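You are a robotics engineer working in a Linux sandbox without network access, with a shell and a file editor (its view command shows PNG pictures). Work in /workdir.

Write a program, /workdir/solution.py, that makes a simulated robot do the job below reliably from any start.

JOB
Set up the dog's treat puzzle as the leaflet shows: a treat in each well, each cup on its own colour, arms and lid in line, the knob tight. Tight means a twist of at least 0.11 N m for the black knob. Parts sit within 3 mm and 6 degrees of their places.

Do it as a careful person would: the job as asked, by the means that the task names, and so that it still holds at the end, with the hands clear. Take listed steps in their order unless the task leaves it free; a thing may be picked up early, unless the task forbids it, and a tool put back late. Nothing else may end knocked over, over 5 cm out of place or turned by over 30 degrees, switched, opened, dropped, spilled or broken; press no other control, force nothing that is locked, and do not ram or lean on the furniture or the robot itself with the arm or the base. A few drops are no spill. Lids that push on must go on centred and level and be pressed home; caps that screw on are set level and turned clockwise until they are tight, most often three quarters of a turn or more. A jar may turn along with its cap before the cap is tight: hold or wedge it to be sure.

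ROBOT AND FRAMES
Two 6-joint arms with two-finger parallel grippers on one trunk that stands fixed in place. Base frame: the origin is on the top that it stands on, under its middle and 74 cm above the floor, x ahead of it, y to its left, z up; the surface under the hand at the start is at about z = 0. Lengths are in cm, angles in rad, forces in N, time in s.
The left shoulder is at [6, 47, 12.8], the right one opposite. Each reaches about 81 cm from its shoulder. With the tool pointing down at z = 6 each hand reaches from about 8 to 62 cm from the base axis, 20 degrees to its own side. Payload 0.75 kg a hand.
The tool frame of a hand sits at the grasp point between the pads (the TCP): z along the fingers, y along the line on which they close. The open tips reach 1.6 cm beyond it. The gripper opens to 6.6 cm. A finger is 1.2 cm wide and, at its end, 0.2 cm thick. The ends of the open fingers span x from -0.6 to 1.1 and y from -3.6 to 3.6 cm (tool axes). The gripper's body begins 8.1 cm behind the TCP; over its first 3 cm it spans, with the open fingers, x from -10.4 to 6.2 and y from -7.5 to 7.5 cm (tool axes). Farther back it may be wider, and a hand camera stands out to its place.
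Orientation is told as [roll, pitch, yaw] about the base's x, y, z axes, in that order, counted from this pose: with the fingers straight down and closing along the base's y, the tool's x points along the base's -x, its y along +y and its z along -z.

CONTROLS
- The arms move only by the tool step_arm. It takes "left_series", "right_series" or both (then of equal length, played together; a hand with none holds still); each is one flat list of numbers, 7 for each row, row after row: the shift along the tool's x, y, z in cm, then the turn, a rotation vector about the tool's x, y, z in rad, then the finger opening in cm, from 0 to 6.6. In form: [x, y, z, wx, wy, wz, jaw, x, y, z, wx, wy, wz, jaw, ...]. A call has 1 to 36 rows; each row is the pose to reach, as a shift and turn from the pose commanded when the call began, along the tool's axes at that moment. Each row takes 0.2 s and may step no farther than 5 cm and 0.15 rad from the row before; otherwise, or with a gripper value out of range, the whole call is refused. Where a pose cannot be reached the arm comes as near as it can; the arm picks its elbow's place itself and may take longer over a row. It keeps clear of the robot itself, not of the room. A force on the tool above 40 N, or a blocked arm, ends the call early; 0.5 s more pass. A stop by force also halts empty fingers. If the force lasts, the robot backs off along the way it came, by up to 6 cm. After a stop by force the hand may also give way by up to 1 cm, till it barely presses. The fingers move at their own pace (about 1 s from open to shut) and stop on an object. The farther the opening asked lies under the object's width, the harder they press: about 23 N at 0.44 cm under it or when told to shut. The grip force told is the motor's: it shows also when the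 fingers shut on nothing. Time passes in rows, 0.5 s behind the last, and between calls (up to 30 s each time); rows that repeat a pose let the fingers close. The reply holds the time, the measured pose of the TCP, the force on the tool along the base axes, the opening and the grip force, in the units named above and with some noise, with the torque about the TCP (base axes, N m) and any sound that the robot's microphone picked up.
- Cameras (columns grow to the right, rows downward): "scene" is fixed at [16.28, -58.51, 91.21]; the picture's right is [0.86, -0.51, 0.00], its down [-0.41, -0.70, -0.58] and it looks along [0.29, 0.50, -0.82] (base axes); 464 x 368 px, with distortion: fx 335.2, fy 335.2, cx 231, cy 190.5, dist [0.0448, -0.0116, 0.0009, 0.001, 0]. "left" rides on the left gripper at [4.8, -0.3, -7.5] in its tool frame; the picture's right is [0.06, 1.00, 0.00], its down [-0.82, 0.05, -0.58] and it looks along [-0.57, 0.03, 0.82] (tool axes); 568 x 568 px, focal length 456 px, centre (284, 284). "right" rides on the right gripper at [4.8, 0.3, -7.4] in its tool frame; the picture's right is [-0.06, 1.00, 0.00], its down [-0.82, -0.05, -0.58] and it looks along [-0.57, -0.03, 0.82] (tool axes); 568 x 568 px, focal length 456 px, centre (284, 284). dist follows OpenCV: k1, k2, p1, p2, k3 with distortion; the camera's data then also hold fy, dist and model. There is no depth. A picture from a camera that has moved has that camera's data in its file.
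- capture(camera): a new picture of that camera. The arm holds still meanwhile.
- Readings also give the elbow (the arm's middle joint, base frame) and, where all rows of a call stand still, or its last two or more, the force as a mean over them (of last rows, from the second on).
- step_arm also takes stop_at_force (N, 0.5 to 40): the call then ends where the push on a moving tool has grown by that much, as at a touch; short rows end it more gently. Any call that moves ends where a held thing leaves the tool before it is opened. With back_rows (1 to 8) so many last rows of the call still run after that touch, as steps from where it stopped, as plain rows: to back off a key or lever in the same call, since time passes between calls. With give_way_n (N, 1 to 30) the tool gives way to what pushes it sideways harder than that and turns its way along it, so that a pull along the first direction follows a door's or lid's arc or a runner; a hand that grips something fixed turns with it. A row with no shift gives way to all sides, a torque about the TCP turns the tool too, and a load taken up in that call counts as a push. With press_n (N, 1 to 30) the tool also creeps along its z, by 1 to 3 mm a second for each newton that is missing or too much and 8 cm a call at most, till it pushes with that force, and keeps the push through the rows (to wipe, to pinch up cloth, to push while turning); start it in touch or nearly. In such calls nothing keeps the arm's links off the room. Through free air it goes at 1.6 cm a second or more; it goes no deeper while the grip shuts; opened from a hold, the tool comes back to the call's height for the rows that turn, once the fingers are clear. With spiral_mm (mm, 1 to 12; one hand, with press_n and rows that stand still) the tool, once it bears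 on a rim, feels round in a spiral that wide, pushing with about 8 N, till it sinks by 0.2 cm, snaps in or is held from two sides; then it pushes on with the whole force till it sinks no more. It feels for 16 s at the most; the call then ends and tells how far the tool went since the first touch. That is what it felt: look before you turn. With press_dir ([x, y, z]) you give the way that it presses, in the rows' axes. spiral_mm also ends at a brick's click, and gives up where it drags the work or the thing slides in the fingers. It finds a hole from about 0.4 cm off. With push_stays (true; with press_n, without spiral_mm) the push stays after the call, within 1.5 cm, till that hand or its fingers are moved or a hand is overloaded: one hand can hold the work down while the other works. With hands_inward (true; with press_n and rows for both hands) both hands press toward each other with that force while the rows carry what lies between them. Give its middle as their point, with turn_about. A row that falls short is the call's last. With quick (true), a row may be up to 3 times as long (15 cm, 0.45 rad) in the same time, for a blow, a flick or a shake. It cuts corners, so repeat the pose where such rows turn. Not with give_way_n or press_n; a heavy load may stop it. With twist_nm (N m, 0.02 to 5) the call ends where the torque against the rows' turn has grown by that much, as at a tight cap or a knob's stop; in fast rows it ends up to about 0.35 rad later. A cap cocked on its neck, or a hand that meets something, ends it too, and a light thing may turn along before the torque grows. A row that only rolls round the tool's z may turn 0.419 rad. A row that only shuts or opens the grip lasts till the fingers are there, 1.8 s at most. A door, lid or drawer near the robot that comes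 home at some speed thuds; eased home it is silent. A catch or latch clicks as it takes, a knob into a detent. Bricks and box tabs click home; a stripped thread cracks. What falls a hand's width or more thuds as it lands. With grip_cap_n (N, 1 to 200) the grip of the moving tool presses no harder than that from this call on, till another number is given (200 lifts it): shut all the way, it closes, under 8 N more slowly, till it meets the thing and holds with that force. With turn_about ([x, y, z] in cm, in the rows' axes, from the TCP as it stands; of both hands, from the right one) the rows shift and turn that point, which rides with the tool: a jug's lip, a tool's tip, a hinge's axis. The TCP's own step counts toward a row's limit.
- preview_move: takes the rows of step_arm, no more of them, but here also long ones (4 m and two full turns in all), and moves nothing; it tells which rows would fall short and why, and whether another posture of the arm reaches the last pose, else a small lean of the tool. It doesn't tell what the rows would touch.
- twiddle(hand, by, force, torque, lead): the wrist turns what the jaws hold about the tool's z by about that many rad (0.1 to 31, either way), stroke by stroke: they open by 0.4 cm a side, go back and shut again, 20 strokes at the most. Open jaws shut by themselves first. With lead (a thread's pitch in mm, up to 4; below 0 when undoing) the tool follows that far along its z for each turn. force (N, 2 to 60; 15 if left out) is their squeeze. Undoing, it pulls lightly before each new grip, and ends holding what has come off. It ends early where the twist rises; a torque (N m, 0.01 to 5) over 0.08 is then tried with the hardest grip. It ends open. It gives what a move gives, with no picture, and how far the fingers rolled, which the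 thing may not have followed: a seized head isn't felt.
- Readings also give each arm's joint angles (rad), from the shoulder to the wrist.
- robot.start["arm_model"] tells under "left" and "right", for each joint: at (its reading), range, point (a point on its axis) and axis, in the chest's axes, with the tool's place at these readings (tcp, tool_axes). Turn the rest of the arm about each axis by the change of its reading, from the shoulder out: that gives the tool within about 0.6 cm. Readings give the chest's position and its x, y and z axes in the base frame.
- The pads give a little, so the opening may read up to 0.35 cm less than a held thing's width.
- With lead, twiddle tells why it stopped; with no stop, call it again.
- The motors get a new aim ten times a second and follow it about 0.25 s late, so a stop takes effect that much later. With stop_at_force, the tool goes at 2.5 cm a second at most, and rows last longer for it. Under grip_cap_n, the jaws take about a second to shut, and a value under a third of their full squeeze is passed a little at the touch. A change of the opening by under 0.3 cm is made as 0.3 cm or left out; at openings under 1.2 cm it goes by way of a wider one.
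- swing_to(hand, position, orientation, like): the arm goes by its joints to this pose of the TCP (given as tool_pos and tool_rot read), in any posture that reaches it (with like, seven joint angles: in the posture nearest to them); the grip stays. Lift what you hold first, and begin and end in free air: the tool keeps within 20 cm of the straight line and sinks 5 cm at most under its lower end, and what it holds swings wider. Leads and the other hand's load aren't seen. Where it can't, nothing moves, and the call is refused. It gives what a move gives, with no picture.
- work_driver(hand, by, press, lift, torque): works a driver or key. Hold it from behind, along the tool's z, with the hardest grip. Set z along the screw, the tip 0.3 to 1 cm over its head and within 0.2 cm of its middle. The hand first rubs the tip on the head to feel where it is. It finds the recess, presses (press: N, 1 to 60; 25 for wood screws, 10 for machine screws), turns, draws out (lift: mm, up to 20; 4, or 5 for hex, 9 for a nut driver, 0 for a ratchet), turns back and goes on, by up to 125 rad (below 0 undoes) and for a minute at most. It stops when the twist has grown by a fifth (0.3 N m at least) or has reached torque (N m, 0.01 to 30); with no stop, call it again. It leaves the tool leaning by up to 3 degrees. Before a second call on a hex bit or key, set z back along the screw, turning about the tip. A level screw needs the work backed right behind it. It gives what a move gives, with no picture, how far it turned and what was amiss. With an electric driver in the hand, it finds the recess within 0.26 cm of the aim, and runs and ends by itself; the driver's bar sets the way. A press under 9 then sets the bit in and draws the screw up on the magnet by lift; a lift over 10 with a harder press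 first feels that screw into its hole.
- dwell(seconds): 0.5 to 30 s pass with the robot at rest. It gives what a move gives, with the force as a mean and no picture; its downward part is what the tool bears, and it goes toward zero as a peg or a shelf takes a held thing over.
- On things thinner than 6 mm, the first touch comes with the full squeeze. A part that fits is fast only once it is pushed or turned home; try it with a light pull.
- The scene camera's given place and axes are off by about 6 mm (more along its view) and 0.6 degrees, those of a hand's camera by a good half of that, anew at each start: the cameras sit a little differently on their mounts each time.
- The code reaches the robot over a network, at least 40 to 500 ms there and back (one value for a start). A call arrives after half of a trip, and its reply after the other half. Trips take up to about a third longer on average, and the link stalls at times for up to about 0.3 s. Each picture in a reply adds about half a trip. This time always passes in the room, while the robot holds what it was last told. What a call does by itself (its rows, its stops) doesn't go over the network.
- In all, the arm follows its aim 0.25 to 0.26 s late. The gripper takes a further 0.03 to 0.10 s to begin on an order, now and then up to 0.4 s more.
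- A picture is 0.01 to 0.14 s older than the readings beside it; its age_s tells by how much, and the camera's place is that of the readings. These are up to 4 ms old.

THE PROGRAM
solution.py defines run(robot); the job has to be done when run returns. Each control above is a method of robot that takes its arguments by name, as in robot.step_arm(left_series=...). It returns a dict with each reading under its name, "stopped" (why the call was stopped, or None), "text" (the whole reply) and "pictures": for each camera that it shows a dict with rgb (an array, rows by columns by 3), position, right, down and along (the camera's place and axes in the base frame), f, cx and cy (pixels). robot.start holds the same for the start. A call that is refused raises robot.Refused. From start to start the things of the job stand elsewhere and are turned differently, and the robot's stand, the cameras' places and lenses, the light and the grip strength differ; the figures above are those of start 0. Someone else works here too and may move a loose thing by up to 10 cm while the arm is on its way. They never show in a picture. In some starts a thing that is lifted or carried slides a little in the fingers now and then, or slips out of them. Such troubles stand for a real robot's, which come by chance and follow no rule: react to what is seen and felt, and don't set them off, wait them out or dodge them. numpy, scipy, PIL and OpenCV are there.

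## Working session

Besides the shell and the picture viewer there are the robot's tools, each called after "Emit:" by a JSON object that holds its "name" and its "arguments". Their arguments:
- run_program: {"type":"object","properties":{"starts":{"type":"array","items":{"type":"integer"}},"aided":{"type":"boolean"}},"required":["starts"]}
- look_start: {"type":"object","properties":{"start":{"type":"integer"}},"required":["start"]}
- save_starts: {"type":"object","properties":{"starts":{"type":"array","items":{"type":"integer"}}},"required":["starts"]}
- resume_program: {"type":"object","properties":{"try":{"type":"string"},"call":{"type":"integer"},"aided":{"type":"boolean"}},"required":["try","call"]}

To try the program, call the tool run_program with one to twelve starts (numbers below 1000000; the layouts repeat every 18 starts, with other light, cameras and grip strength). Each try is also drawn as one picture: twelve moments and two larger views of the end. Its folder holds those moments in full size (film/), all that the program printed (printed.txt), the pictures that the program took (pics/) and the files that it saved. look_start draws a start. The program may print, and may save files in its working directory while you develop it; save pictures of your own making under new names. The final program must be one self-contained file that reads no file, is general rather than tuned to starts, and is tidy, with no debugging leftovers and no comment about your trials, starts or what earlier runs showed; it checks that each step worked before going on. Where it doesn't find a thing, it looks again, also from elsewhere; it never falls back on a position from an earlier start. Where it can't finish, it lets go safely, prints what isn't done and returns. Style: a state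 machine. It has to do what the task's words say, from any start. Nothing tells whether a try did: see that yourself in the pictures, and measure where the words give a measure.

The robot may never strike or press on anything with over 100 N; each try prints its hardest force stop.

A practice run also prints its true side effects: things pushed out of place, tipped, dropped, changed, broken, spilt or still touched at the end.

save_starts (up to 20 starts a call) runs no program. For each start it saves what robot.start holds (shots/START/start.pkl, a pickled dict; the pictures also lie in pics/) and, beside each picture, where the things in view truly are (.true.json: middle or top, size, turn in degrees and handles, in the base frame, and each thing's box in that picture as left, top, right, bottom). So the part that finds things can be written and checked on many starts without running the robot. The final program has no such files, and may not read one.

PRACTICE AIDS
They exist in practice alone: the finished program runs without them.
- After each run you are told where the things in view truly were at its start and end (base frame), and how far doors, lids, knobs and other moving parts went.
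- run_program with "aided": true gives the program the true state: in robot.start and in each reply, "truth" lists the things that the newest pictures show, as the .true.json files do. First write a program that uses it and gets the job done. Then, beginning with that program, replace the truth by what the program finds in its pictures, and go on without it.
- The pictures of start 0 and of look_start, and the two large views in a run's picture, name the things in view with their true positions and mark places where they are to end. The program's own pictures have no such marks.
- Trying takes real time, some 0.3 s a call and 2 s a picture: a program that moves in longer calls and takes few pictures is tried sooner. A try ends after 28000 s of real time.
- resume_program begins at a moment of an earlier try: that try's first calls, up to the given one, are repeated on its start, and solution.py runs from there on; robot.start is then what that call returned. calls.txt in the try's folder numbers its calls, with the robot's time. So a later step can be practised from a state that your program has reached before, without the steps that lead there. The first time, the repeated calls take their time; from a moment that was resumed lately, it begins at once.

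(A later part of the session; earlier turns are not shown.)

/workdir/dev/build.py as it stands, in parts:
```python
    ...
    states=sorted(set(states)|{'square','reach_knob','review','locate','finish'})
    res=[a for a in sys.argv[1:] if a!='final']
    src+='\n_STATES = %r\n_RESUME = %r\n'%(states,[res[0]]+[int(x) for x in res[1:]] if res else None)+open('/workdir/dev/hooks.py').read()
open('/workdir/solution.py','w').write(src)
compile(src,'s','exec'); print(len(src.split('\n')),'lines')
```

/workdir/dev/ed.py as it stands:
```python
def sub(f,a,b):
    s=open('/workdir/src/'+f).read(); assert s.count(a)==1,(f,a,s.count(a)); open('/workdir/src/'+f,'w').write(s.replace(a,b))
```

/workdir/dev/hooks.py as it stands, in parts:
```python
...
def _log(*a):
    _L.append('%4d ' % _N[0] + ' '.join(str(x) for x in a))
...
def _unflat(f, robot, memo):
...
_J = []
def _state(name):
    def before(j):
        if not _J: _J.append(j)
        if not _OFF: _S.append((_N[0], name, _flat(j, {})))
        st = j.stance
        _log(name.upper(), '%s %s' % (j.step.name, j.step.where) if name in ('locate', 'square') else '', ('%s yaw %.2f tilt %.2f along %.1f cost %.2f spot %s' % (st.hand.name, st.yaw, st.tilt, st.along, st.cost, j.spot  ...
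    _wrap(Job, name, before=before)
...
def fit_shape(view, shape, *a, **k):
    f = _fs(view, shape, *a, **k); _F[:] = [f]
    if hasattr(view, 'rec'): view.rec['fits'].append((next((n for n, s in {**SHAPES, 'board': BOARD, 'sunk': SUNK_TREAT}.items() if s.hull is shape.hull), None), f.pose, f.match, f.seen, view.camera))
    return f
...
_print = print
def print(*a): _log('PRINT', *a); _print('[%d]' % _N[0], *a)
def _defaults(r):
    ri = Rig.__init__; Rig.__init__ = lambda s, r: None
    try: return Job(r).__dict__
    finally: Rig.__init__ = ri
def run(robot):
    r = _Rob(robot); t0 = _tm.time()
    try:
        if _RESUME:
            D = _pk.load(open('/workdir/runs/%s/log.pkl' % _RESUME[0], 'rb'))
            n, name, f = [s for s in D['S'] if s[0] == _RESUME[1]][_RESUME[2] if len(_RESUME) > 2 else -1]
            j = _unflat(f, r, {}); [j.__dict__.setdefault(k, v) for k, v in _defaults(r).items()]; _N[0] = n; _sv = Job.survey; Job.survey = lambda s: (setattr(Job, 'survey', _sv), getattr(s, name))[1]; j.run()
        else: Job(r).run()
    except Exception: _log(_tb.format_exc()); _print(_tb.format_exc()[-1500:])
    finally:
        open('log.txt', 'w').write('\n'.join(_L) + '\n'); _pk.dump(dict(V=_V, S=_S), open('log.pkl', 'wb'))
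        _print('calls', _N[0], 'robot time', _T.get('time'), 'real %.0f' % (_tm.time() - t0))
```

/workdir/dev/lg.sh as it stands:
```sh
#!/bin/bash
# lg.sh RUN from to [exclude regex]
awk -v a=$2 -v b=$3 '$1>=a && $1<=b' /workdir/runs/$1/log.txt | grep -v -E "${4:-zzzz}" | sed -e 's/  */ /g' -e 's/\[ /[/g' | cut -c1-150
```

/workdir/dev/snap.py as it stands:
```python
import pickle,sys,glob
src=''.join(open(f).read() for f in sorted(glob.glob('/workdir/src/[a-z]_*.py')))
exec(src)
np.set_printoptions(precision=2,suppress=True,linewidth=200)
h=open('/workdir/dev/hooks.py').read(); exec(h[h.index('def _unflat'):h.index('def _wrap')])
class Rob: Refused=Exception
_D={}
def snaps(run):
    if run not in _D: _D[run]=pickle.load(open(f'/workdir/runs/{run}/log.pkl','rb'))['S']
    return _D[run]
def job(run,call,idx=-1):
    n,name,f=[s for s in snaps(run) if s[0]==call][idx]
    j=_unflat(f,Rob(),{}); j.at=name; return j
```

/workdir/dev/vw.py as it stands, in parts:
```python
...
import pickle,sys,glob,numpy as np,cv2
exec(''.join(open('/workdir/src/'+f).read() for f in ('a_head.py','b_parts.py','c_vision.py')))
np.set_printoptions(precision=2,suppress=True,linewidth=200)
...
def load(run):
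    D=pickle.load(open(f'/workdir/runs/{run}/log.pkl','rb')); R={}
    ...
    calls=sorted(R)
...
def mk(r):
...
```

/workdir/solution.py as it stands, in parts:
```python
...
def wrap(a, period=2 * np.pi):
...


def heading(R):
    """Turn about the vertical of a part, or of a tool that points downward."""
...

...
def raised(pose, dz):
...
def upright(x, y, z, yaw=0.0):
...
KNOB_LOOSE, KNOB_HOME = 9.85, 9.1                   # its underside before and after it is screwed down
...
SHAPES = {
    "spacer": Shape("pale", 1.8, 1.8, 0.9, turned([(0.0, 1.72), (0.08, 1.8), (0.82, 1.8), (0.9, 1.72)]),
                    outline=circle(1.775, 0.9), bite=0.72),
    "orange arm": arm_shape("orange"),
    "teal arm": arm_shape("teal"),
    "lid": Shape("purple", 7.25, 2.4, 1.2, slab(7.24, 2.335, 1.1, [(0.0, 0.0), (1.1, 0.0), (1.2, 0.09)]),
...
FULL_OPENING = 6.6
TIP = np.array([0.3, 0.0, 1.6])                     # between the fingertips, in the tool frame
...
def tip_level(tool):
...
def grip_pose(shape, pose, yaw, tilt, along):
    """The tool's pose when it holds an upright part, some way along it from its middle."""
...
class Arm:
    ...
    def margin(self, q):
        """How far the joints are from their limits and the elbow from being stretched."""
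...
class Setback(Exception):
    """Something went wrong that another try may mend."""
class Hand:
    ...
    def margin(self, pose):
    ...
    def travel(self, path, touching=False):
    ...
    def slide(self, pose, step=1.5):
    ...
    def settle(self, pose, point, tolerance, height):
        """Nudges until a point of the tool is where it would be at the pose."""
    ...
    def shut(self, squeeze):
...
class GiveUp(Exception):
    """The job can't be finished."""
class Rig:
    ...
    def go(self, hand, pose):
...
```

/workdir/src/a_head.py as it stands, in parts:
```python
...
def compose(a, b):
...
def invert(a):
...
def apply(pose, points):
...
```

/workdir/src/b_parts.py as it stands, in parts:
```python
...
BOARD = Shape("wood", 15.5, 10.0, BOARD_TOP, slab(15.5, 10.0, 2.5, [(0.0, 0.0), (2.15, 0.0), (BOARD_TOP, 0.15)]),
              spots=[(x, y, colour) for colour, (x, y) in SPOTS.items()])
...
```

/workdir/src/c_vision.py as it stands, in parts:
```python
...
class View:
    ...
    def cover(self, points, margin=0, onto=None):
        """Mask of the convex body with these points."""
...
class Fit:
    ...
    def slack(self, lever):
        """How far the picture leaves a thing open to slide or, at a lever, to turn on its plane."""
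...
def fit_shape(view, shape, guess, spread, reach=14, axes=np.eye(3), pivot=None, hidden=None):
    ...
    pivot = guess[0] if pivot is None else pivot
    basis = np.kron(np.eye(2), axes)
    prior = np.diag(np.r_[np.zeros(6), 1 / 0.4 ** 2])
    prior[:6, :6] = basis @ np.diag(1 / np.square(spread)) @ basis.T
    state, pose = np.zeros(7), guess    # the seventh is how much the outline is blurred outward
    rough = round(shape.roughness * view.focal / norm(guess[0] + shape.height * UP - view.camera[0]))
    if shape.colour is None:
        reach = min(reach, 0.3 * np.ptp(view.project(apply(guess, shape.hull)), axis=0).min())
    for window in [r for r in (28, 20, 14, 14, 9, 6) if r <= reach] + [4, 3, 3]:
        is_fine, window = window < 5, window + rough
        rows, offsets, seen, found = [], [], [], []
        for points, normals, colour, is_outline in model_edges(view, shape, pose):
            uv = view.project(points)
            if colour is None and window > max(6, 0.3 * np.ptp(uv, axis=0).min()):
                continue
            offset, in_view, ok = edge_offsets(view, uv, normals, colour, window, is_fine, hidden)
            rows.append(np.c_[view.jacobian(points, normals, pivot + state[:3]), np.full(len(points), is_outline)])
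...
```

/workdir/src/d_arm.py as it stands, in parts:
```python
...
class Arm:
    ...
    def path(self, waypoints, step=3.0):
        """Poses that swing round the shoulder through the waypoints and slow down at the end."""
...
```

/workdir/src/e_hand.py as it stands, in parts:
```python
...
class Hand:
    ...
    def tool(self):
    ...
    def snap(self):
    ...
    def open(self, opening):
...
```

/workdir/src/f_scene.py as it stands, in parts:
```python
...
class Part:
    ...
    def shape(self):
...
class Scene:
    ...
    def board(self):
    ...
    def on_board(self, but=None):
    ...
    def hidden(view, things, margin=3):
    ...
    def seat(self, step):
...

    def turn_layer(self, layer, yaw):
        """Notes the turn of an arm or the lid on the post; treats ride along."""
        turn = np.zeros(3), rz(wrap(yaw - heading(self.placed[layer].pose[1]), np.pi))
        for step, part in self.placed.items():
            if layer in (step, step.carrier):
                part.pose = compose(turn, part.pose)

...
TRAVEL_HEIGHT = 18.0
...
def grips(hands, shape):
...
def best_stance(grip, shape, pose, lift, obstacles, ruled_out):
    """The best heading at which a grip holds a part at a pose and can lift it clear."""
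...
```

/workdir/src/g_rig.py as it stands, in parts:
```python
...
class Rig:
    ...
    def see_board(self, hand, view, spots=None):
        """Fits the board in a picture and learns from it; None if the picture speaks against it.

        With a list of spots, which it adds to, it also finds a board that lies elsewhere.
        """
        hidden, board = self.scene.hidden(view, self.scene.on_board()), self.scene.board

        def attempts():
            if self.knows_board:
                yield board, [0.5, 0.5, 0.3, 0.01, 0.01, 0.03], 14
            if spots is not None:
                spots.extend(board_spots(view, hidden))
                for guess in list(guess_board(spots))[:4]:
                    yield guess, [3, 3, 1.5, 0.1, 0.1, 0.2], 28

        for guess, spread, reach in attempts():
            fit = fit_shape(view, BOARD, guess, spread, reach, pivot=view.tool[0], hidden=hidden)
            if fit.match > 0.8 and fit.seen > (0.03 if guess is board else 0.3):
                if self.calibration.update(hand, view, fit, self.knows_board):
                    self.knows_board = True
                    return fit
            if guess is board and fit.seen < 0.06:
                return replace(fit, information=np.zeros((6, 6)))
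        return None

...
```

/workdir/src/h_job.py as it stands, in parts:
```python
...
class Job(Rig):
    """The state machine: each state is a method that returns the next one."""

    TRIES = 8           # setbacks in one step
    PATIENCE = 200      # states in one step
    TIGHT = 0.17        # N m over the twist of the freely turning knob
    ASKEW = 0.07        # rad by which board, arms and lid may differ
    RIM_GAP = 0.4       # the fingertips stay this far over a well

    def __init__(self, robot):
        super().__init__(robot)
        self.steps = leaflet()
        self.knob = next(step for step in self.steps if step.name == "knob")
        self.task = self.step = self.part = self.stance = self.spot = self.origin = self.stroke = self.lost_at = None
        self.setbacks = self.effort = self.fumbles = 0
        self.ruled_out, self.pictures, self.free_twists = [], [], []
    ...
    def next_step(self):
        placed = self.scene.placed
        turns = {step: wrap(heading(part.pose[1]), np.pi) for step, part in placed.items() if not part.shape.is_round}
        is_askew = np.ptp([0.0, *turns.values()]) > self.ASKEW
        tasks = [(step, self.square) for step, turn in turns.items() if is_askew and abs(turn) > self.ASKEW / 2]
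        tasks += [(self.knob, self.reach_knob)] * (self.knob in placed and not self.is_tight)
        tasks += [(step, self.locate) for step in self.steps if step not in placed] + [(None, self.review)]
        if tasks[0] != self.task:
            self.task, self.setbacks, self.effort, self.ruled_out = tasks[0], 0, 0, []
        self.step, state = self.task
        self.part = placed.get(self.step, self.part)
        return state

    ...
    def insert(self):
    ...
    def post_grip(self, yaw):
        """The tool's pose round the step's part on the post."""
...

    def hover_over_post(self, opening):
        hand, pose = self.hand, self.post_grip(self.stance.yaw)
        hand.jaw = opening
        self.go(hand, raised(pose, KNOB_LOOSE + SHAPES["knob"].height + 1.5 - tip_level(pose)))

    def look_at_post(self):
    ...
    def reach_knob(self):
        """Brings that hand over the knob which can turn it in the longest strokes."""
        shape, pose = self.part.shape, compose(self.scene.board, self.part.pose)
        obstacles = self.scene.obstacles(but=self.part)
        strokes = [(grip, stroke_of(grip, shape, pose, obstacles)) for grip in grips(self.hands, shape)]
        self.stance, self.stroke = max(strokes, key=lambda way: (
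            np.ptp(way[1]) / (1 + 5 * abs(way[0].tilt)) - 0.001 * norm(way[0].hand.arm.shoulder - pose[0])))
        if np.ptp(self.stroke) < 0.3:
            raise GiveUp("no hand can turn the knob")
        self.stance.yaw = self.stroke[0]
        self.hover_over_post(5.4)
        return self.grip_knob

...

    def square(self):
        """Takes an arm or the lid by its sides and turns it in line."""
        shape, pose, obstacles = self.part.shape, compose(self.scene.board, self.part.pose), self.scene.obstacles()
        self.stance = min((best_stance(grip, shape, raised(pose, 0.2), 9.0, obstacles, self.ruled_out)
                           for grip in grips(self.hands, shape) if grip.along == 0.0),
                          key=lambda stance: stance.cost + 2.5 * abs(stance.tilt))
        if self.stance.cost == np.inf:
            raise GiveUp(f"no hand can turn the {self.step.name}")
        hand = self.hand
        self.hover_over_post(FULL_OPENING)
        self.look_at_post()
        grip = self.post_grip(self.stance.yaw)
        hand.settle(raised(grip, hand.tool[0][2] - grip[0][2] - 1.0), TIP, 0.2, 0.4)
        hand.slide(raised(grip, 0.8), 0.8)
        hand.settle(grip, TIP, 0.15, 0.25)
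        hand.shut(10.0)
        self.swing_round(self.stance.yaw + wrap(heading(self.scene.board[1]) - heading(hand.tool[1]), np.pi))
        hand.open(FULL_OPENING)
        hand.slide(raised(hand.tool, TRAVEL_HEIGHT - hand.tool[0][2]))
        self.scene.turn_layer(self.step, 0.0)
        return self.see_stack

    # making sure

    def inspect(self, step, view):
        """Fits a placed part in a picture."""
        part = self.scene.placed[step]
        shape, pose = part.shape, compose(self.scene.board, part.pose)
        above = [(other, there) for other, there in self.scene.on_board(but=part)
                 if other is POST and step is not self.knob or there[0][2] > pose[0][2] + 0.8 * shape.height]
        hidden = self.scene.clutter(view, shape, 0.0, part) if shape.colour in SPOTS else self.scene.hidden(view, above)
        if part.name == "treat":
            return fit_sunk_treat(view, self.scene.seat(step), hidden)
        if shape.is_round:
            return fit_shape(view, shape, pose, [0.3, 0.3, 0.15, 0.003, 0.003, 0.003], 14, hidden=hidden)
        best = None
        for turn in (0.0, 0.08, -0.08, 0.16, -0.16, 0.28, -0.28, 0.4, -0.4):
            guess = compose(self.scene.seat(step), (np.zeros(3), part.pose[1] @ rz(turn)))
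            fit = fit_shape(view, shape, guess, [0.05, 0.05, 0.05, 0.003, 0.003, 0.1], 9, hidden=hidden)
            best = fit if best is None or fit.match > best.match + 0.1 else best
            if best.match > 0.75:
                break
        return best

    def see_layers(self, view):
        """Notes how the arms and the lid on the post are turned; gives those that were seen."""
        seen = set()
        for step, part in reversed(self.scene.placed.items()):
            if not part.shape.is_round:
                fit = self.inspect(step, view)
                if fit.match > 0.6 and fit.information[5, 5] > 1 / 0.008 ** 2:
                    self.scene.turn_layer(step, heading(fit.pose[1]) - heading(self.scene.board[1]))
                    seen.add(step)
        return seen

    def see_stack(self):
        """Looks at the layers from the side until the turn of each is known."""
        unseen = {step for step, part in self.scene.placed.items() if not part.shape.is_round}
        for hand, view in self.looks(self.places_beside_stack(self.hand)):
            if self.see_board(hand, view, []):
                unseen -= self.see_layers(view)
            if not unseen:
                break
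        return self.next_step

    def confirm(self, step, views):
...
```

View /workdir/dev/v.png

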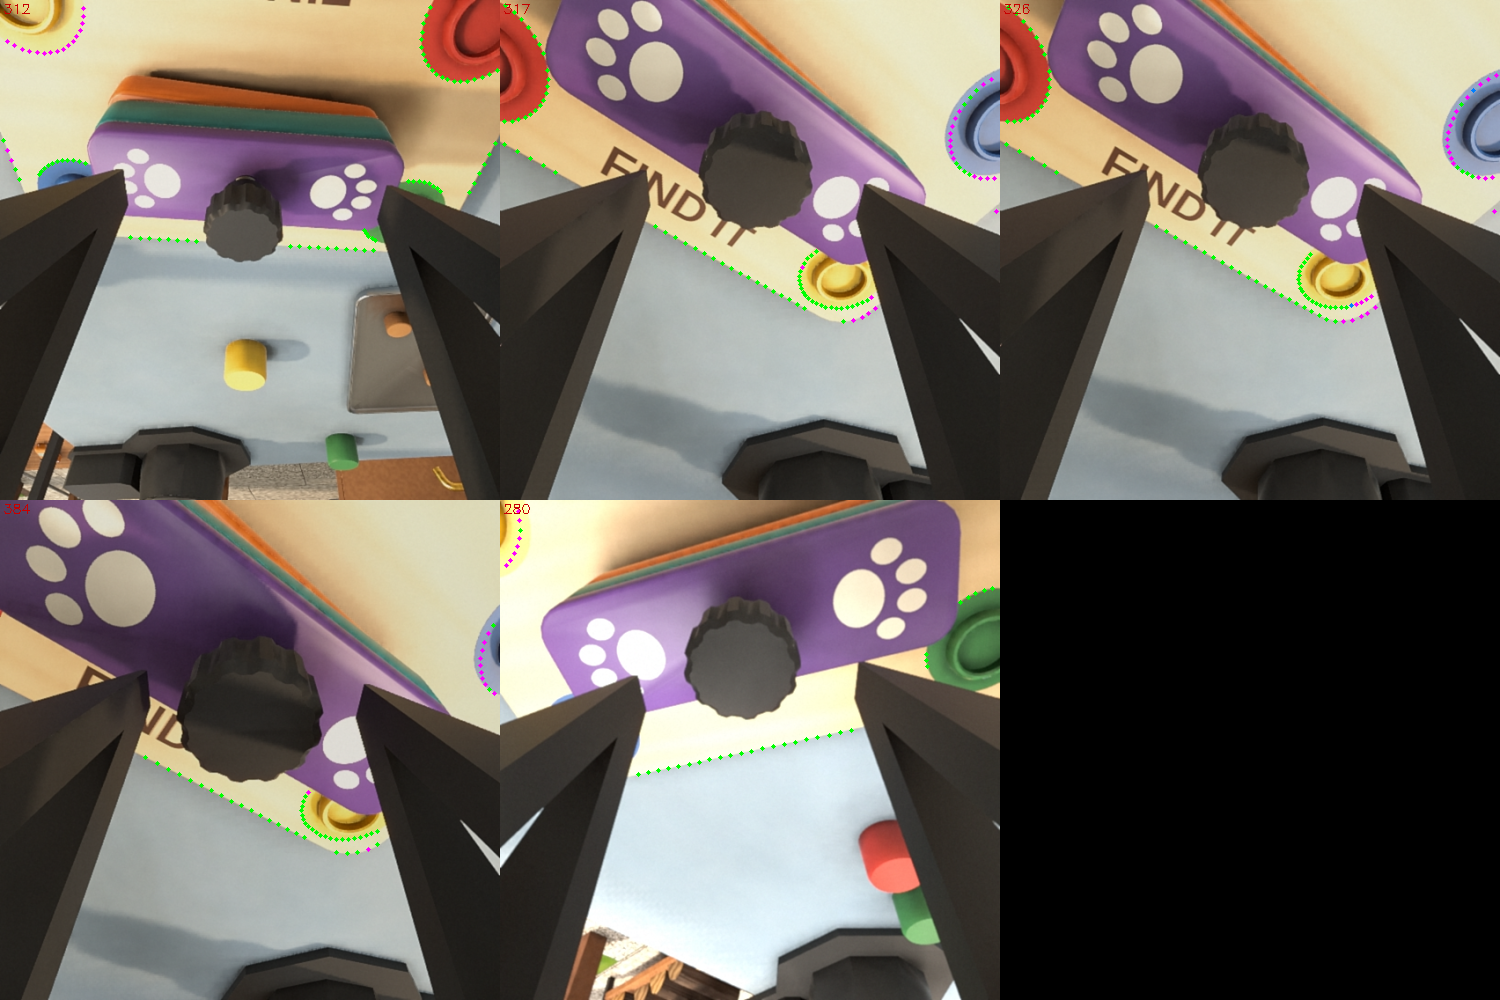

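```bash
cd /workdir && python3 - <<'E'
import sys; sys.path.insert(0,'dev')
from ed import sub
sub('g_rig.py','''                yield board, [0.5, 0.5, 0.3, 0.01, 0.01, 0.03], 14
''','''                yield board, [0.5, 0.5, 0.3, 0.01, 0.01, 0.03], 4, 0.75
                yield board, [0.5, 0.5, 0.3, 0.01, 0.01, 0.03], 14, 0.75
''')
sub('g_rig.py','0.1, 0.1, 0.2], 28\n','0.1, 0.1, 0.2], 28, 0.8\n')
sub('g_rig.py','for guess, spread, reach in attempts():','for guess, spread, reach, least_match in attempts():')
sub('g_rig.py','if fit.match > 0.8 and fit.seen > (0.03','if fit.match > least_match and fit.seen > (0.03')
E
cat > dev/boards.py <<'E'
"""fine-only against coarse board fits on logged pictures"""
import sys,re
sys.path.insert(0,'/workdir/dev')
exec(open('/workdir/dev/snap.py').read())
import vw
rows=[]
for run in sys.argv[1:]:
    R=vw.load(run); S=snaps(run)
    for c,r in R.items():
        fs=[f for f in r['fits'] if f[0]=='board']
        if not fs or c<50: continue
        before=[s for s in S if s[0]<c][-1]; j=_unflat(before[2],Rob(),{}); v=vw.mk(r)
        h=j.hands[r['hand']=='right']
        if h.load: v.cover(apply(compose(v.tool,h.load.pose),h.load.shape.hull),4,v.hidden)
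        hid=j.scene.hidden(v,j.scene.on_board())
        a,b=(fit_shape(v,BOARD,j.scene.board,[.5,.5,.3,.01,.01,.03],k,pivot=v.tool[0],hidden=hid) for k in (4,14))
        if b.seen<.06: continue
        d=apply(a.pose,apply(invert(b.pose),v.tool[0]))-v.tool[0]
        rows.append((a.match,b.match,norm(d[:2])))
        if (a.match>.75 and b.match>.75 and norm(d[:2])>.06) or (b.match<.85): print(run,c,before[1],'seen %.2f fine %.2f coarse %.2f'%(b.seen,a.match,b.match),a.twist[:3],b.twist[:3],'slack %.2f'%b.slack(10.))
rows=np.array(rows); print(len(rows),'fine ok',(rows[:,0]>.75).mean(),'coarse ok',(rows[:,1]>.75).mean())
E
python3 dev/boards.py 024_start14 024_start15 024_start9
```

```text
024_start14 301 see_stack seen 0.30 fine 0.81 coarse 0.81 [-0.    0.09 -0.03] [-0.    0.09 -0.03] slack 0.01
024_start14 312 see_stack seen 0.31 fine 0.80 coarse 0.80 [ 0.01  0.08 -0.02] [ 0.01  0.08 -0.02] slack 0.01
024_start14 317 grip_knob seen 0.29 fine 0.98 coarse 0.77 [-0.02  0.03  0.03] [-0.25  0.25  0.38] slack 0.01
024_start14 326 grip_knob seen 0.30 fine 0.97 coarse 0.69 [-0.01  0.01 -0.  ] [-0.16  0.12  0.33] slack 0.01
024_start14 356 grip_knob seen 0.16 fine 0.98 coarse 0.81 [-0.   -0.02  0.01] [-0.15 -0.03  0.09] slack 0.04
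024_start14 375 grip_knob seen 0.21 fine 0.99 coarse 0.81 [-0.01  0.01  0.01] [-0.27  0.2   0.29] slack 0.02
024_start14 384 grip_knob seen 0.17 fine 0.98 coarse 0.79 [ 0.05 -0.03  0.02] [-0.26 -0.02  0.38] slack 0.04
024_start14 420 see_stack seen 0.30 fine 0.80 coarse 0.80 [ 0.04  0.06 -0.03] [ 0.04  0.06 -0.04] slack 0.01
024_start14 431 see_stack seen 0.32 fine 0.82 coarse 0.82 [-0.    0.1  -0.04] [-0.    0.1  -0.04] slack 0.01
024_start14 442 see_stack seen 0.33 fine 0.81 coarse 0.81 [ 0.04  0.05 -0.04] [ 0.04  0.05 -0.04] slack 0.01
024_start14 517 see_stack seen 0.32 fine 0.82 coarse 0.82 [ 0.05  0.08 -0.02] [ 0.05  0.08 -0.02] slack 0.01
024_start14 552 see_stack seen 0.31 fine 0.82 coarse 0.82 [ 0.05  0.11 -0.02] [ 0.05  0.11 -0.02] slack 0.01
024_start15 280 grip_knob seen 0.11 fine 1.00 coarse 0.81 [0.09 0.01 0.07] [0.07 0.14 0.53] slack 0.03
024_start9 93 check seen 0.21 fine 0.93 coarse 1.00 [-0.16  0.25 -0.02] [-0.18  0.32 -0.01] slack 0.02
206 fine ok 1.0 coarse ok 0.9951456310679612
```

```bash
cd /workdir && python3 - <<'E'
import sys; sys.path.insert(0,'dev')
from ed import sub
sub('c_vision.py','(28, 20, 14, 14, 9, 6) if r','(28, 20, 14, 14, 9, 6, 4) if r')
s=open('src/h_job.py').read()
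a=s.index('    def square(self):'); b=s.index('    # making sure')
s=s[:a]+'''    def square(self):
        """Combs the layers into line: the fingers go down beside the post, slide out to one end and shut."""
        shape, turns = self.part.shape, np.unwrap(list(self.scene.turns().values()), period=np.pi)
        was = wrap((turns.min() + turns.max()) / 2, np.pi)
        goal = was - np.clip(was, -0.5, 0.5)
        for layer in self.scene.turns():
            self.scene.turn_layer(layer, goal)
        start, end = (compose(self.scene.board, upright(0.0, 0.0, self.step.seat[2] + 0.9, yaw)) for yaw in (was, goal))
        obstacles = self.scene.obstacles()
        combs = [best_stance(replace(grip, along=along), shape, end, 8.0, obstacles, self.ruled_out)
                 for grip in grips(self.hands, shape) if not grip.along for along in (self.COMB, -self.COMB)]
        combs = [comb for comb in combs if comb.cost < np.inf and all(
            comb.hand.margin(grip_pose(shape, raised(start, z), comb.yaw + was - goal, comb.tilt, 0.0)) > 0.0 for z in (0, 8))]
        if not combs:
            raise GiveUp("no hand can turn the arms")
        self.stance = comb = min(combs, key=lambda comb: comb.cost + 2.5 * abs(comb.tilt))
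        hand, turn = self.hand, was - goal

        def grip(share, along):
            middle = compose(self.scene.board, upright(0.0, 0.0, end[0][2]))
            return grip_pose(shape, middle, comb.yaw + share * turn, comb.tilt, along)

        self.hover_over_post(grip(1.0, 0.0), FULL_OPENING)
        self.look_at_post()
        hand.settle(raised(grip(1.0, 0.0), hand.tool[0][2] - grip(1.0, 0.0)[0][2] - 1.0), TIP, 0.2, 0.4)
        hand.slide(grip(1.0, 0.0), 0.8)
        hand.travel([grip(share, 0.0) for share in np.linspace(1.0, 0.0, 2 + int(abs(turn) / 0.05))]
                    + [grip(0.0, along) for along in np.linspace(0.0, comb.along, 10)])
        hand.settle(grip(0.0, comb.along), TIP, 0.1, 0.3)
        hand.shut(6.0)
        hand.open(FULL_OPENING)
        hand.slide(raised(hand.tool, TRAVEL_HEIGHT - hand.tool[0][2]))
        return self.see_stack

'''+s[b:]
open('src/h_job.py','w').write(s)
sub('h_job.py','''    def hover_over_post(self, opening):
        hand, pose = self.hand, self.post_grip(self.stance.yaw)
        hand.jaw = opening
        self.go(hand, raised(pose, KNOB_LOOSE + SHAPES["knob"].height + 1.5 - tip_level(pose)))
''','''    def hover_over_post(self, pose, opening):
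        self.hand.jaw = opening
        self.go(self.hand, raised(pose, KNOB_LOOSE + SHAPES["knob"].height + 1.5 - tip_level(pose)))
''')
sub('h_job.py','self.hover_over_post(5.4)','self.hover_over_post(self.post_grip(self.stance.yaw), 5.4)')
sub('h_job.py','''        placed = self.scene.placed
        turns = {step: wrap(heading(part.pose[1]), np.pi) for step, part in placed.items() if not part.shape.is_round}
        is_askew = np.ptp([0.0, *turns.values()]) > self.ASKEW
        tasks = [(step, self.square) for step, turn in turns.items() if is_askew and abs(turn) > self.ASKEW / 2]
''','''        placed, turns = self.scene.placed, self.scene.turns()
        is_askew = np.ptp([0.0, *turns.values()]) > self.ASKEW * (1 if self.is_tight else 2)
        tasks = [(layer, self.square) for layer in turns if is_askew]
''')
sub('h_job.py','''    RIM_GAP = 0.4 ''','''    COMB = 5.2          # this far from the post the layers are squeezed into line
    RIM_GAP = 0.4 ''')
sub('f_scene.py','''    def turn_layer(self''','''    def turns(self):
        """How the arms and the lid on the post are turned against the board, from the lowest up."""
        return {step: wrap(heading(part.pose[1]), np.pi) for step, part in self.placed.items() if not part.shape.is_round}

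    def turn_layer(self''')
sub('h_job.py','''        for turn in (0.0, 0.08, -0.08, 0.16, -0.16, 0.28, -0.28, 0.4, -0.4):
''','''        for turn in sorted(np.arange(-16, 16) * np.pi / 32, key=abs):
''')
sub('h_job.py','''            best = fit if best is None or fit.match > best.match + 0.1 else best
            if best.match > 0.75:
                break
''','''            best = fit if best is None or fit.match > best.match + 0.1 and fit.seen > 0.12 else best
            if best.match > 0.75 or best.seen < 0.12:
                break
''')
sub('h_job.py','''        for step, part in reversed(self.scene.placed.items()):
            if not part.shape.is_round:
                fit = self.inspect(step, view)
                if fit.match > 0.6 and fit.information[5, 5] > 1 / 0.008 ** 2:
                    self.scene.turn_layer(step, heading(fit.pose[1]) - heading(self.scene.board[1]))
                    seen.add(step)
''','''        for layer in reversed(self.scene.turns()):
            fit = self.inspect(layer, view)
            if fit.seen > 0.12 and fit.match > 0.65 and fit.information[5, 5] > 1 / 0.005 ** 2:
                self.scene.turn_layer(layer, heading(fit.pose[1]) - heading(self.scene.board[1]))
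                seen.add(layer)
''')
sub('h_job.py','''        unseen = {step for step, part in self.scene.placed.items() if not part.shape.is_round}
''','''        unseen = set(self.scene.turns())
''')
sub('h_job.py','''            if not unseen:
                break
        return self.next_step
''','''            if not unseen:
                return self.next_step
        raise Setback("the arms and the lid can't be made out")
''')
s=open('dev/hooks.py').read()
a=s.index("            D = _pk.load"); b=s.index("        else: Job(r).run()")
s=s[:a]+'''            best = None
            for _run, _call in _RESUME:
                D = _pk.load(open('/workdir/runs/%s/log.pkl' % _run, 'rb'))
                for n, name, f in [s for s in D['S'] if s[0] == _call][-1 if not _AT else 0:]:
                    if _AT and name != _AT: continue
                    j = _unflat(f, r, {}); d = sum(norm(h.reading[0] - robot.start[h.name + '_tool_pos']) for h in j.hands)
                    if best is None or d < best[0]: best = d, j, n, name, _run
            d, j, n, name, _run = best; _print('resumed', _run, n, name, 'd %.2f' % d)
            for k, v in _defaults(r).items(): j.__dict__.setdefault(k, v)
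            _N[0] = n; _sv = Job.survey; Job.survey = lambda s: (setattr(Job, 'survey', _sv), getattr(s, name))[1]
            _x = '/workdir/dev/extra.py'
            if _EXTRA: exec(_EXTRA, globals())
            j.run()
'''+s[b:]
s=s.replace("    except Exception: _log(_tb","    except _Stop: _print('stop')\n    except Exception: _log(_tb")
s=s.replace("def _state(name):\n    def before(j):\n","class _Stop(BaseException): pass\ndef _state(name):\n    def before(j):\n        if name in _STOP and _S: raise _Stop\n")
open('dev/hooks.py','w').write(s)
s=open('dev/build.py').read()
a=s.index("    res=[a for"); b=s.index("open('/workdir/solution.py'")
s=s[:a]+'''    opt=dict(a.split('=') for a in sys.argv[1:] if '=' in a)
    res=[(a.split(':')[0],int(a.split(':')[1])) for a in sys.argv[1:] if ':' in a]
    extra=open('/workdir/dev/'+opt['extra']).read() if 'extra' in opt else ''
    src+='\\n_STATES = %r\\n_RESUME = %r\\n_STOP = %r\\n_AT = %r\\n_EXTRA = %r\\n'%(states,res,opt.get('stop','').split(','),opt.get('at'),extra)+open('/workdir/dev/hooks.py').read()
'''+s[b:]
open('dev/build.py','w').write(s)
E
python3 dev/build.py 024_start14:420 024_start1:273 024_start2:475 at=next_step stop=locate,reach_knob
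cat > /tmp/t.py <<'E'
import sys; sys.path.insert(0,'/workdir/dev')
exec(open('/workdir/dev/snap.py').read())
import vw,time
for run,calls in (('024_start2',(489,491,498,500)),('024_start1',(188,259,273))):
    R=vw.load(run)
    for c in calls:
        j=_unflat([s for s in snaps(run) if s[0]<c][-1][2],Rob(),{}); v=vw.mk(R[c]); t=time.time()
        if run[-1]=='1' and c<270: j=_unflat([s for s in snaps(run) if s[0]<=c][-1][2],Rob(),{})
        seen=j.see_layers(v); print(run,c,[(l.name,round(np.degrees(t),1),l in seen) for l,t in j.scene.turns().items()],'%.1f s'%(time.time()-t))
E
python3 /tmp/t.py
```

```text
2035 lines
024_start2 489 [('orange arm', np.float64(-0.5), False), ('teal arm', np.float64(-76.7), True), ('lid', np.float64(0.4), True)] 0.4 s
024_start2 491 [('orange arm', np.float64(-0.5), False), ('teal arm', np.float64(-76.6), True), ('lid', np.float64(0.4), True)] 0.4 s
024_start2 498 [('orange arm', np.float64(-0.5), False), ('teal arm', np.float64(-76.7), True), ('lid', np.float64(0.3), True)] 0.5 s
024_start2 500 [('orange arm', np.float64(-0.5), False), ('teal arm', np.float64(-76.7), True), ('lid', np.float64(0.4), True)] 0.5 s
024_start1 188 [('orange arm', np.float64(-0.1), False), ('teal arm', np.float64(0.1), True)] 0.0 s
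024_start1 259 [('orange arm', np.float64(2.1), False), ('teal arm', np.float64(-3.4), False), ('lid', np.float64(0.5), True)] 0.0 s
024_start1 273 [('orange arm', np.float64(-2.1), True), ('teal arm', np.float64(-9.4), True), ('lid', np.float64(10.4), True)] 0.0 s
```

Emit:
{"name": "resume_program", "arguments": {"try": "024_start14", "call": 420}}

```text
start 14: the program ran to its end; ended at 680 s after 10 calls; force stops 0; side effects: none; picture: runs/025_start14/film.png
truly, at the start (base frame, cm): puzzle board middle [27.9, 9.5, 5.2], turned 165.0 degrees; red puzzle cup middle [52.6, -41.2, 1.9], turned 12.0 degrees; yellow puzzle cup middle [22.1, -18.3, 1.9], turned 96.0 degrees; blue puzzle cup middle [53.3, -24.2, 1.9], turned 107.0 degrees; green puzzle cup middle [31.5, -45.1, 1.9], turned 129.0 degrees; white spacer middle [54.9, 46.1, 0.5], turned 85.0 degrees; orange puzzle arm middle [31.9, 35.2, 1.2], turned -108.0 degrees; teal puzzle arm middle [26.0, 59.7, 1.2], turned -91.0 degrees; purple puzzle lid middle [45.9, 38.9, 0.6], turned -90.0 degrees; round dog treat middle [38.2, -14.4, 1.2], turned -94.0 degrees; round dog treat middle [37.6, -19.6, 1.2], turned -94.0 degrees; round dog treat middle [37.3, -24.7, 1.2], turned -94.0 degrees; round dog treat middle [36.7, -30.3, 1.2], turned -94.0 degrees; round dog treat middle [43.8, -14.3, 1.2], turned -94.0 degrees; round dog treat middle [42.9, -20.1, 1.2], turned -94.0 degrees; round dog treat middle [43.0, -25.3, 1.2], turned -94.0 degrees
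truly, at the end (base frame, cm): puzzle board middle [28.0, 9.5, 5.2], turned 165.0 degrees; red puzzle cup middle [52.6, -41.2, 1.9], turned 12.0 degrees; yellow puzzle cup middle [22.1, -18.3, 1.9], turned 96.0 degrees; blue puzzle cup middle [53.3, -24.2, 1.9], turned 107.0 degrees; green puzzle cup middle [31.5, -45.1, 1.9], turned 129.0 degrees; white spacer middle [28.0, 9.5, 2.8], turned 26.0 degrees; orange puzzle arm middle [28.0, 9.5, 4.4], turned -15.0 degrees; teal puzzle arm middle [28.0, 9.6, 6.7], turned 167.0 degrees; purple puzzle lid middle [28.0, 9.5, 8.4], turned -13.0 degrees; round dog treat middle [38.2, -14.4, 1.2], turned -94.0 degrees; round dog treat middle [43.8, -14.3, 1.2], turned -94.0 degrees; round dog treat middle [42.9, -20.1, 1.2], turned -94.0 degrees; round dog treat middle [43.0, -25.3, 1.2], turned -94.0 degrees; black knob middle [28.0, 9.5, 10.5], turned -67.0 degrees; leaflet middle [62.2, 11.3, 13.3], turned -89.0 degrees; steel treat tray middle [40.2, -22.5, 0.5], turned -94.0 degrees
resumed 024_start14 420 next_step d 0.49
stop
calls 430 robot time 679.4 real 27
```

Emit:
{"name": "resume_program", "arguments": {"try": "024_start1", "call": 273}}

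```text
start 1: the program ran to its end; ended at 423 s after 12 calls; force stops 0; side effects: none; picture: runs/026_start1/film.png
truly, at the start (base frame, cm): puzzle board middle [31.6, -3.6, 5.2], turned 136.0 degrees; red puzzle cup middle [46.5, -60.6, 1.9], turned 146.0 degrees; yellow puzzle cup middle [22.0, -40.0, 1.9], turned -116.0 degrees; blue puzzle cup middle [25.5, -48.5, 1.9], turned 99.0 degrees; green puzzle cup middle [34.1, -29.5, 1.9], turned -80.0 degrees; white spacer middle [36.1, 48.1, 0.5], turned -139.0 degrees; orange puzzle arm middle [43.0, 23.0, 1.2], turned -90.0 degrees; teal puzzle arm middle [30.8, 19.7, 1.2], turned 173.0 degrees; purple puzzle lid middle [17.1, 32.5, 0.6], turned -124.0 degrees; round dog treat middle [43.5, -28.1, 1.2], turned -90.0 degrees; round dog treat middle [43.2, -33.4, 1.2], turned -90.0 degrees; round dog treat middle [43.2, -38.5, 1.2], turned -90.0 degrees; round dog treat middle [43.0, -44.1, 1.2], turned -90.0 degrees; round dog treat middle [49.0, -27.7, 1.2], turned -90.0 degrees; round dog treat middle [48.6, -33.5, 1.2], turned -90.0 degrees; round dog treat middle [49.0, -38.7, 1.2], turned -90.0 degrees
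truly, at the end (base frame, cm): puzzle board middle [31.6, -3.6, 5.2], turned 136.0 degrees; red puzzle cup middle [46.5, -60.6, 1.9], turned 146.0 degrees; yellow puzzle cup middle [22.0, -40.0, 1.9], turned -116.0 degrees; blue puzzle cup middle [25.5, -48.5, 1.9], turned 99.0 degrees; green puzzle cup middle [34.1, -29.5, 1.9], turned -80.0 degrees; white spacer middle [31.7, -3.6, 2.8], turned 155.0 degrees; orange puzzle arm middle [31.6, -3.6, 4.4], turned -43.0 degrees; teal puzzle arm middle [31.6, -3.7, 6.7], turned 136.0 degrees; purple puzzle lid middle [31.5, -3.6, 8.4], turned 137.0 degrees; round dog treat middle [49.0, -27.7, 1.2], turned -90.0 degrees; round dog treat middle [48.6, -33.5, 1.2], turned -90.0 degrees; round dog treat middle [49.0, -38.7, 1.2], turned -90.0 degrees; round dog treat middle [48.9, -44.4, 1.2], turned -90.0 degrees; black knob middle [32.8, 27.3, 1.4], turned 164.0 degrees; steel treat tray middle [46.0, -36.1, 0.5], turned -90.0 degrees; leaflet middle [65.2, 3.3, 13.3], turned -86.0 degrees
resumed 024_start1 273 next_step d 0.22
stop
calls 285 robot time 423.0 real 57
```

```bash
cd /workdir; for r in $(ls runs | tail -2); do echo $r; dev/lg.sh $r 0 9999 'board (left|right) OK' | sed -e 's/off \[.*\] yaw/yaw/' -e 's/bias.*//'; done
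```

```text
025_start14
 420 NEXT_STEP 
 420 SQUARE orange arm on the post 
 423 nudge z 13.07 miss [-0.01 -0.02 0.16] ang 0.3 
 423 settle n=1 [-0.01 -0.02 0.16] 
 425 settle n=0 [-0. 0.06 0.09] 
 426 jaw (6.0,) 4.78 calls 1 tips 4.43
 427 jaw (6.6,) 6.58 calls 1 tips 4.43
 428 SEE_STACK 
 430 inspect lid seen 0.55 match 1.00 yaw 1.5 +-0.1
 430 inspect teal arm seen 0.23 match 0.96 yaw 1.8 +-0.1
 430 inspect orange arm seen 0.22 match 0.87 yaw 0.3 +-0.1
 430 NEXT_STEP 
026_start1
 273 NEXT_STEP 
 273 SQUARE orange arm on the post 
 276 nudge z 13.35 miss [-0. -0.01 0.03] ang 0.3 
 276 settle n=1 [-0. -0.01 0.03] 
 279 nudge z 4.50 miss [-0.11 -0.15 0.08] ang 0.1 
 280 nudge z 4.50 miss [0.09 -0.03 0.06] ang 0.5 
 280 settle n=2 [0.09 -0.03 0.06] 
 281 jaw (6.0,) 4.78 calls 1 tips 4.44
 282 jaw (6.6,) 6.58 calls 1 tips 4.44
 283 SEE_STACK 
 285 inspect lid seen 0.64 match 0.96 yaw 1.4 +-0.1
 285 inspect teal arm seen 0.24 match 0.97 yaw 0.5 +-0.1
 285 inspect orange arm seen 0.22 match 1.00 yaw 1.4 +-0.1
 285 NEXT_STEP 
```

```bash
cd /workdir && ls runs | tail -4 && wc -l src/*.py && grep -n "def square" -A34 src/h_job.py | head -50; python3 - <<'E'
import pickle,numpy as np
s=pickle.load(open('/workdir/shots/0/start.pkl','rb'))
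print(np.array(s['arm_model']['right']['range']))
E
```

```text
024_start8
024_start9
025_start14
026_start1
   99 src/a_head.py
  131 src/b_parts.py
  322 src/c_vision.py
  185 src/d_arm.py
  255 src/e_hand.py
  251 src/f_scene.py
  101 src/g_rig.py
  568 src/h_job.py
 1912 total
410:    def square(self):
411-        """Combs the layers into line: the fingers go down beside the post, slide out to one end and shut."""
412-        shape, turns = self.part.shape, np.unwrap(list(self.scene.turns().values()), period=np.pi)
413-        was = wrap((turns.min() + turns.max()) / 2, np.pi)
414-        goal = was - np.clip(was, -0.5, 0.5)
415-        for layer in self.scene.turns():
416-            self.scene.turn_layer(layer, goal)
417-        start, end = (compose(self.scene.board, upright(0.0, 0.0, self.step.seat[2] + 0.9, yaw)) for yaw in (was, goal))
418-        obstacles = self.scene.obstacles()
419-        combs = [best_stance(replace(grip, along=along), shape, end, 8.0, obstacles, self.ruled_out)
420-                 for grip in grips(self.hands, shape) if not grip.along for along in (self.COMB, -self.COMB)]
421-        combs = [comb for comb in combs if comb.cost < np.inf and all(
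422-            comb.hand.margin(grip_pose(shape, raised(start, z), comb.yaw + was - goal, comb.tilt, 0.0)) > 0.0 for z in (0, 8))]
423-        if not combs:
424-            raise GiveUp("no hand can turn the arms")
425-        self.stance = comb = min(combs, key=lambda comb: comb.cost + 2.5 * abs(comb.tilt))
426-        hand, turn = self.hand, was - goal
427-
428-        def grip(share, along):
429-            middle = compose(self.scene.board, upright(0.0, 0.0, end[0][2]))
430-            return grip_pose(shape, middle, comb.yaw + share * turn, comb.tilt, along)
431-
432-        self.hover_over_post(grip(1.0, 0.0), FULL_OPENING)
433-        self.look_at_post()
434-        hand.settle(raised(grip(1.0, 0.0), hand.tool[0][2] - grip(1.0, 0.0)[0][2] - 1.0), TIP, 0.2, 0.4)
435-        hand.slide(grip(1.0, 0.0), 0.8)
436-        hand.travel([grip(share, 0.0) for share in np.linspace(1.0, 0.0, 2 + int(abs(turn) / 0.05))]
437-                    + [grip(0.0, along) for along in np.linspace(0.0, comb.along, 10)])
438-        hand.settle(grip(0.0, comb.along), TIP, 0.1, 0.3)
439-        hand.shut(6.0)
440-        hand.open(FULL_OPENING)
441-        hand.slide(raised(hand.tool, TRAVEL_HEIGHT - hand.tool[0][2]))
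442-        return self.see_stack
443-
444-    # making sure
[[-3.05433  3.05433]
 [-1.81514  1.22173]
 [ 0.       0.     ]
 [ 0.03491  3.10669]
 [-3.05433  3.05433]
 [-1.8326   2.19911]
 [-3.05433  3.05433]]
```

```bash
cd /workdir && python3 dev/vw.py 024_start10 | awk '$1>540' | cut -c1-120 | head -12; python3 dev/vw.py 024_start7 | awk '$1>688 && $1<736' | cut -c1-140
```

```text
543 right [ 33.64 -43.75  21.04] [('board', np.float64(0.0))]
545 right [ 34.48 -47.49  14.76] [('red cup', np.float64(0.31)), ('red cup', np.float64(0.47)), ('red cup', np.float64(0
548 right [ 34.44 -41.23  24.38] [('board', np.float64(0.0)), ('red cup', np.float64(0.14)), ('red cup', np.float64(0.33
550 right [ 37.12 -43.34  18.55] [('board', np.float64(0.0))]
553 left [27.57 57.28 27.77] [('board', np.float64(0.0))]
555 left [30.17 47.07 28.1 ] [('board', np.float64(0.0))]
557 left [27.61 36.62 27.92] [('board', np.float64(0.0))]
559 left [20.99 28.13 28.08] [('board', np.float64(1.0))]
561 left [11.38 23.69 27.9 ] [('board', np.float64(1.0))]
564 right [ 30.23 -47.05  27.87] [('board', np.float64(0.0))]
566 right [ 27.53 -36.58  28.29] [('red cup', np.float64(0.53)), ('red cup', np.float64(0.43)), ('red cup', np.float64(0
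568 right [ 20.99 -28.16  27.75] [('board', np.float64(1.0))]
692 right [ 35.32 -48.34  21.01] [('board', np.float64(0.0)), ('green cup', np.float64(0.03))]
694 right [ 36.69 -46.1   24.26] [('board', np.float64(0.0))]
696 right [ 38.73 -48.49  18.55] [('board', np.float64(0.0))]
699 left [27.64 57.5  27.59] [('board', np.float64(0.0))]
701 left [29.99 47.01 28.19] [('board', np.float64(0.0))]
703 left [27.62 36.71 28.07] [('board', np.float64(1.0))]
705 left [20.93 28.29 27.74] [('board', np.float64(1.0))]
707 left [11.39 23.57 28.15] [('board', np.float64(1.0))]
710 right [ 30.1  -47.03  27.9 ] [('board', np.float64(0.0)), ('green cup', np.float64(1.0)), ('green cup', np.float64(0.05))]
713 right [ 46.58 -53.74   9.96] [('green cup', np.float64(0.52)), ('green cup', np.float64(0.52))]
717 right [ 47.57 -52.05  24.15] [('green cup', np.float64(0.88)), ('green cup', np.float64(0.73)), ('green cup', np.float64(0.05))]
720 right [ 46.3  -53.74   9.64] [('green cup', np.float64(0.6)), ('green cup', np.float64(0.55))]
724 right [ 47.34 -51.98  24.23] [('green cup', np.float64(0.87)), ('green cup', np.float64(0.77)), ('green cup', np.float64(0.08))]
727 right [ 46.24 -53.81   9.64] [('green cup', np.float64(0.52)), ('green cup', np.float64(0.53))]
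731 right [ 47.31 -51.98  24.17] [('green cup', np.float64(0.9)), ('green cup', np.float64(0.75)), ('green cup', np.float64(0.08))]
734 right [ 46.32 -53.69   9.62] [('green cup', np.float64(0.62)), ('green cup', np.float64(0.62))]
```

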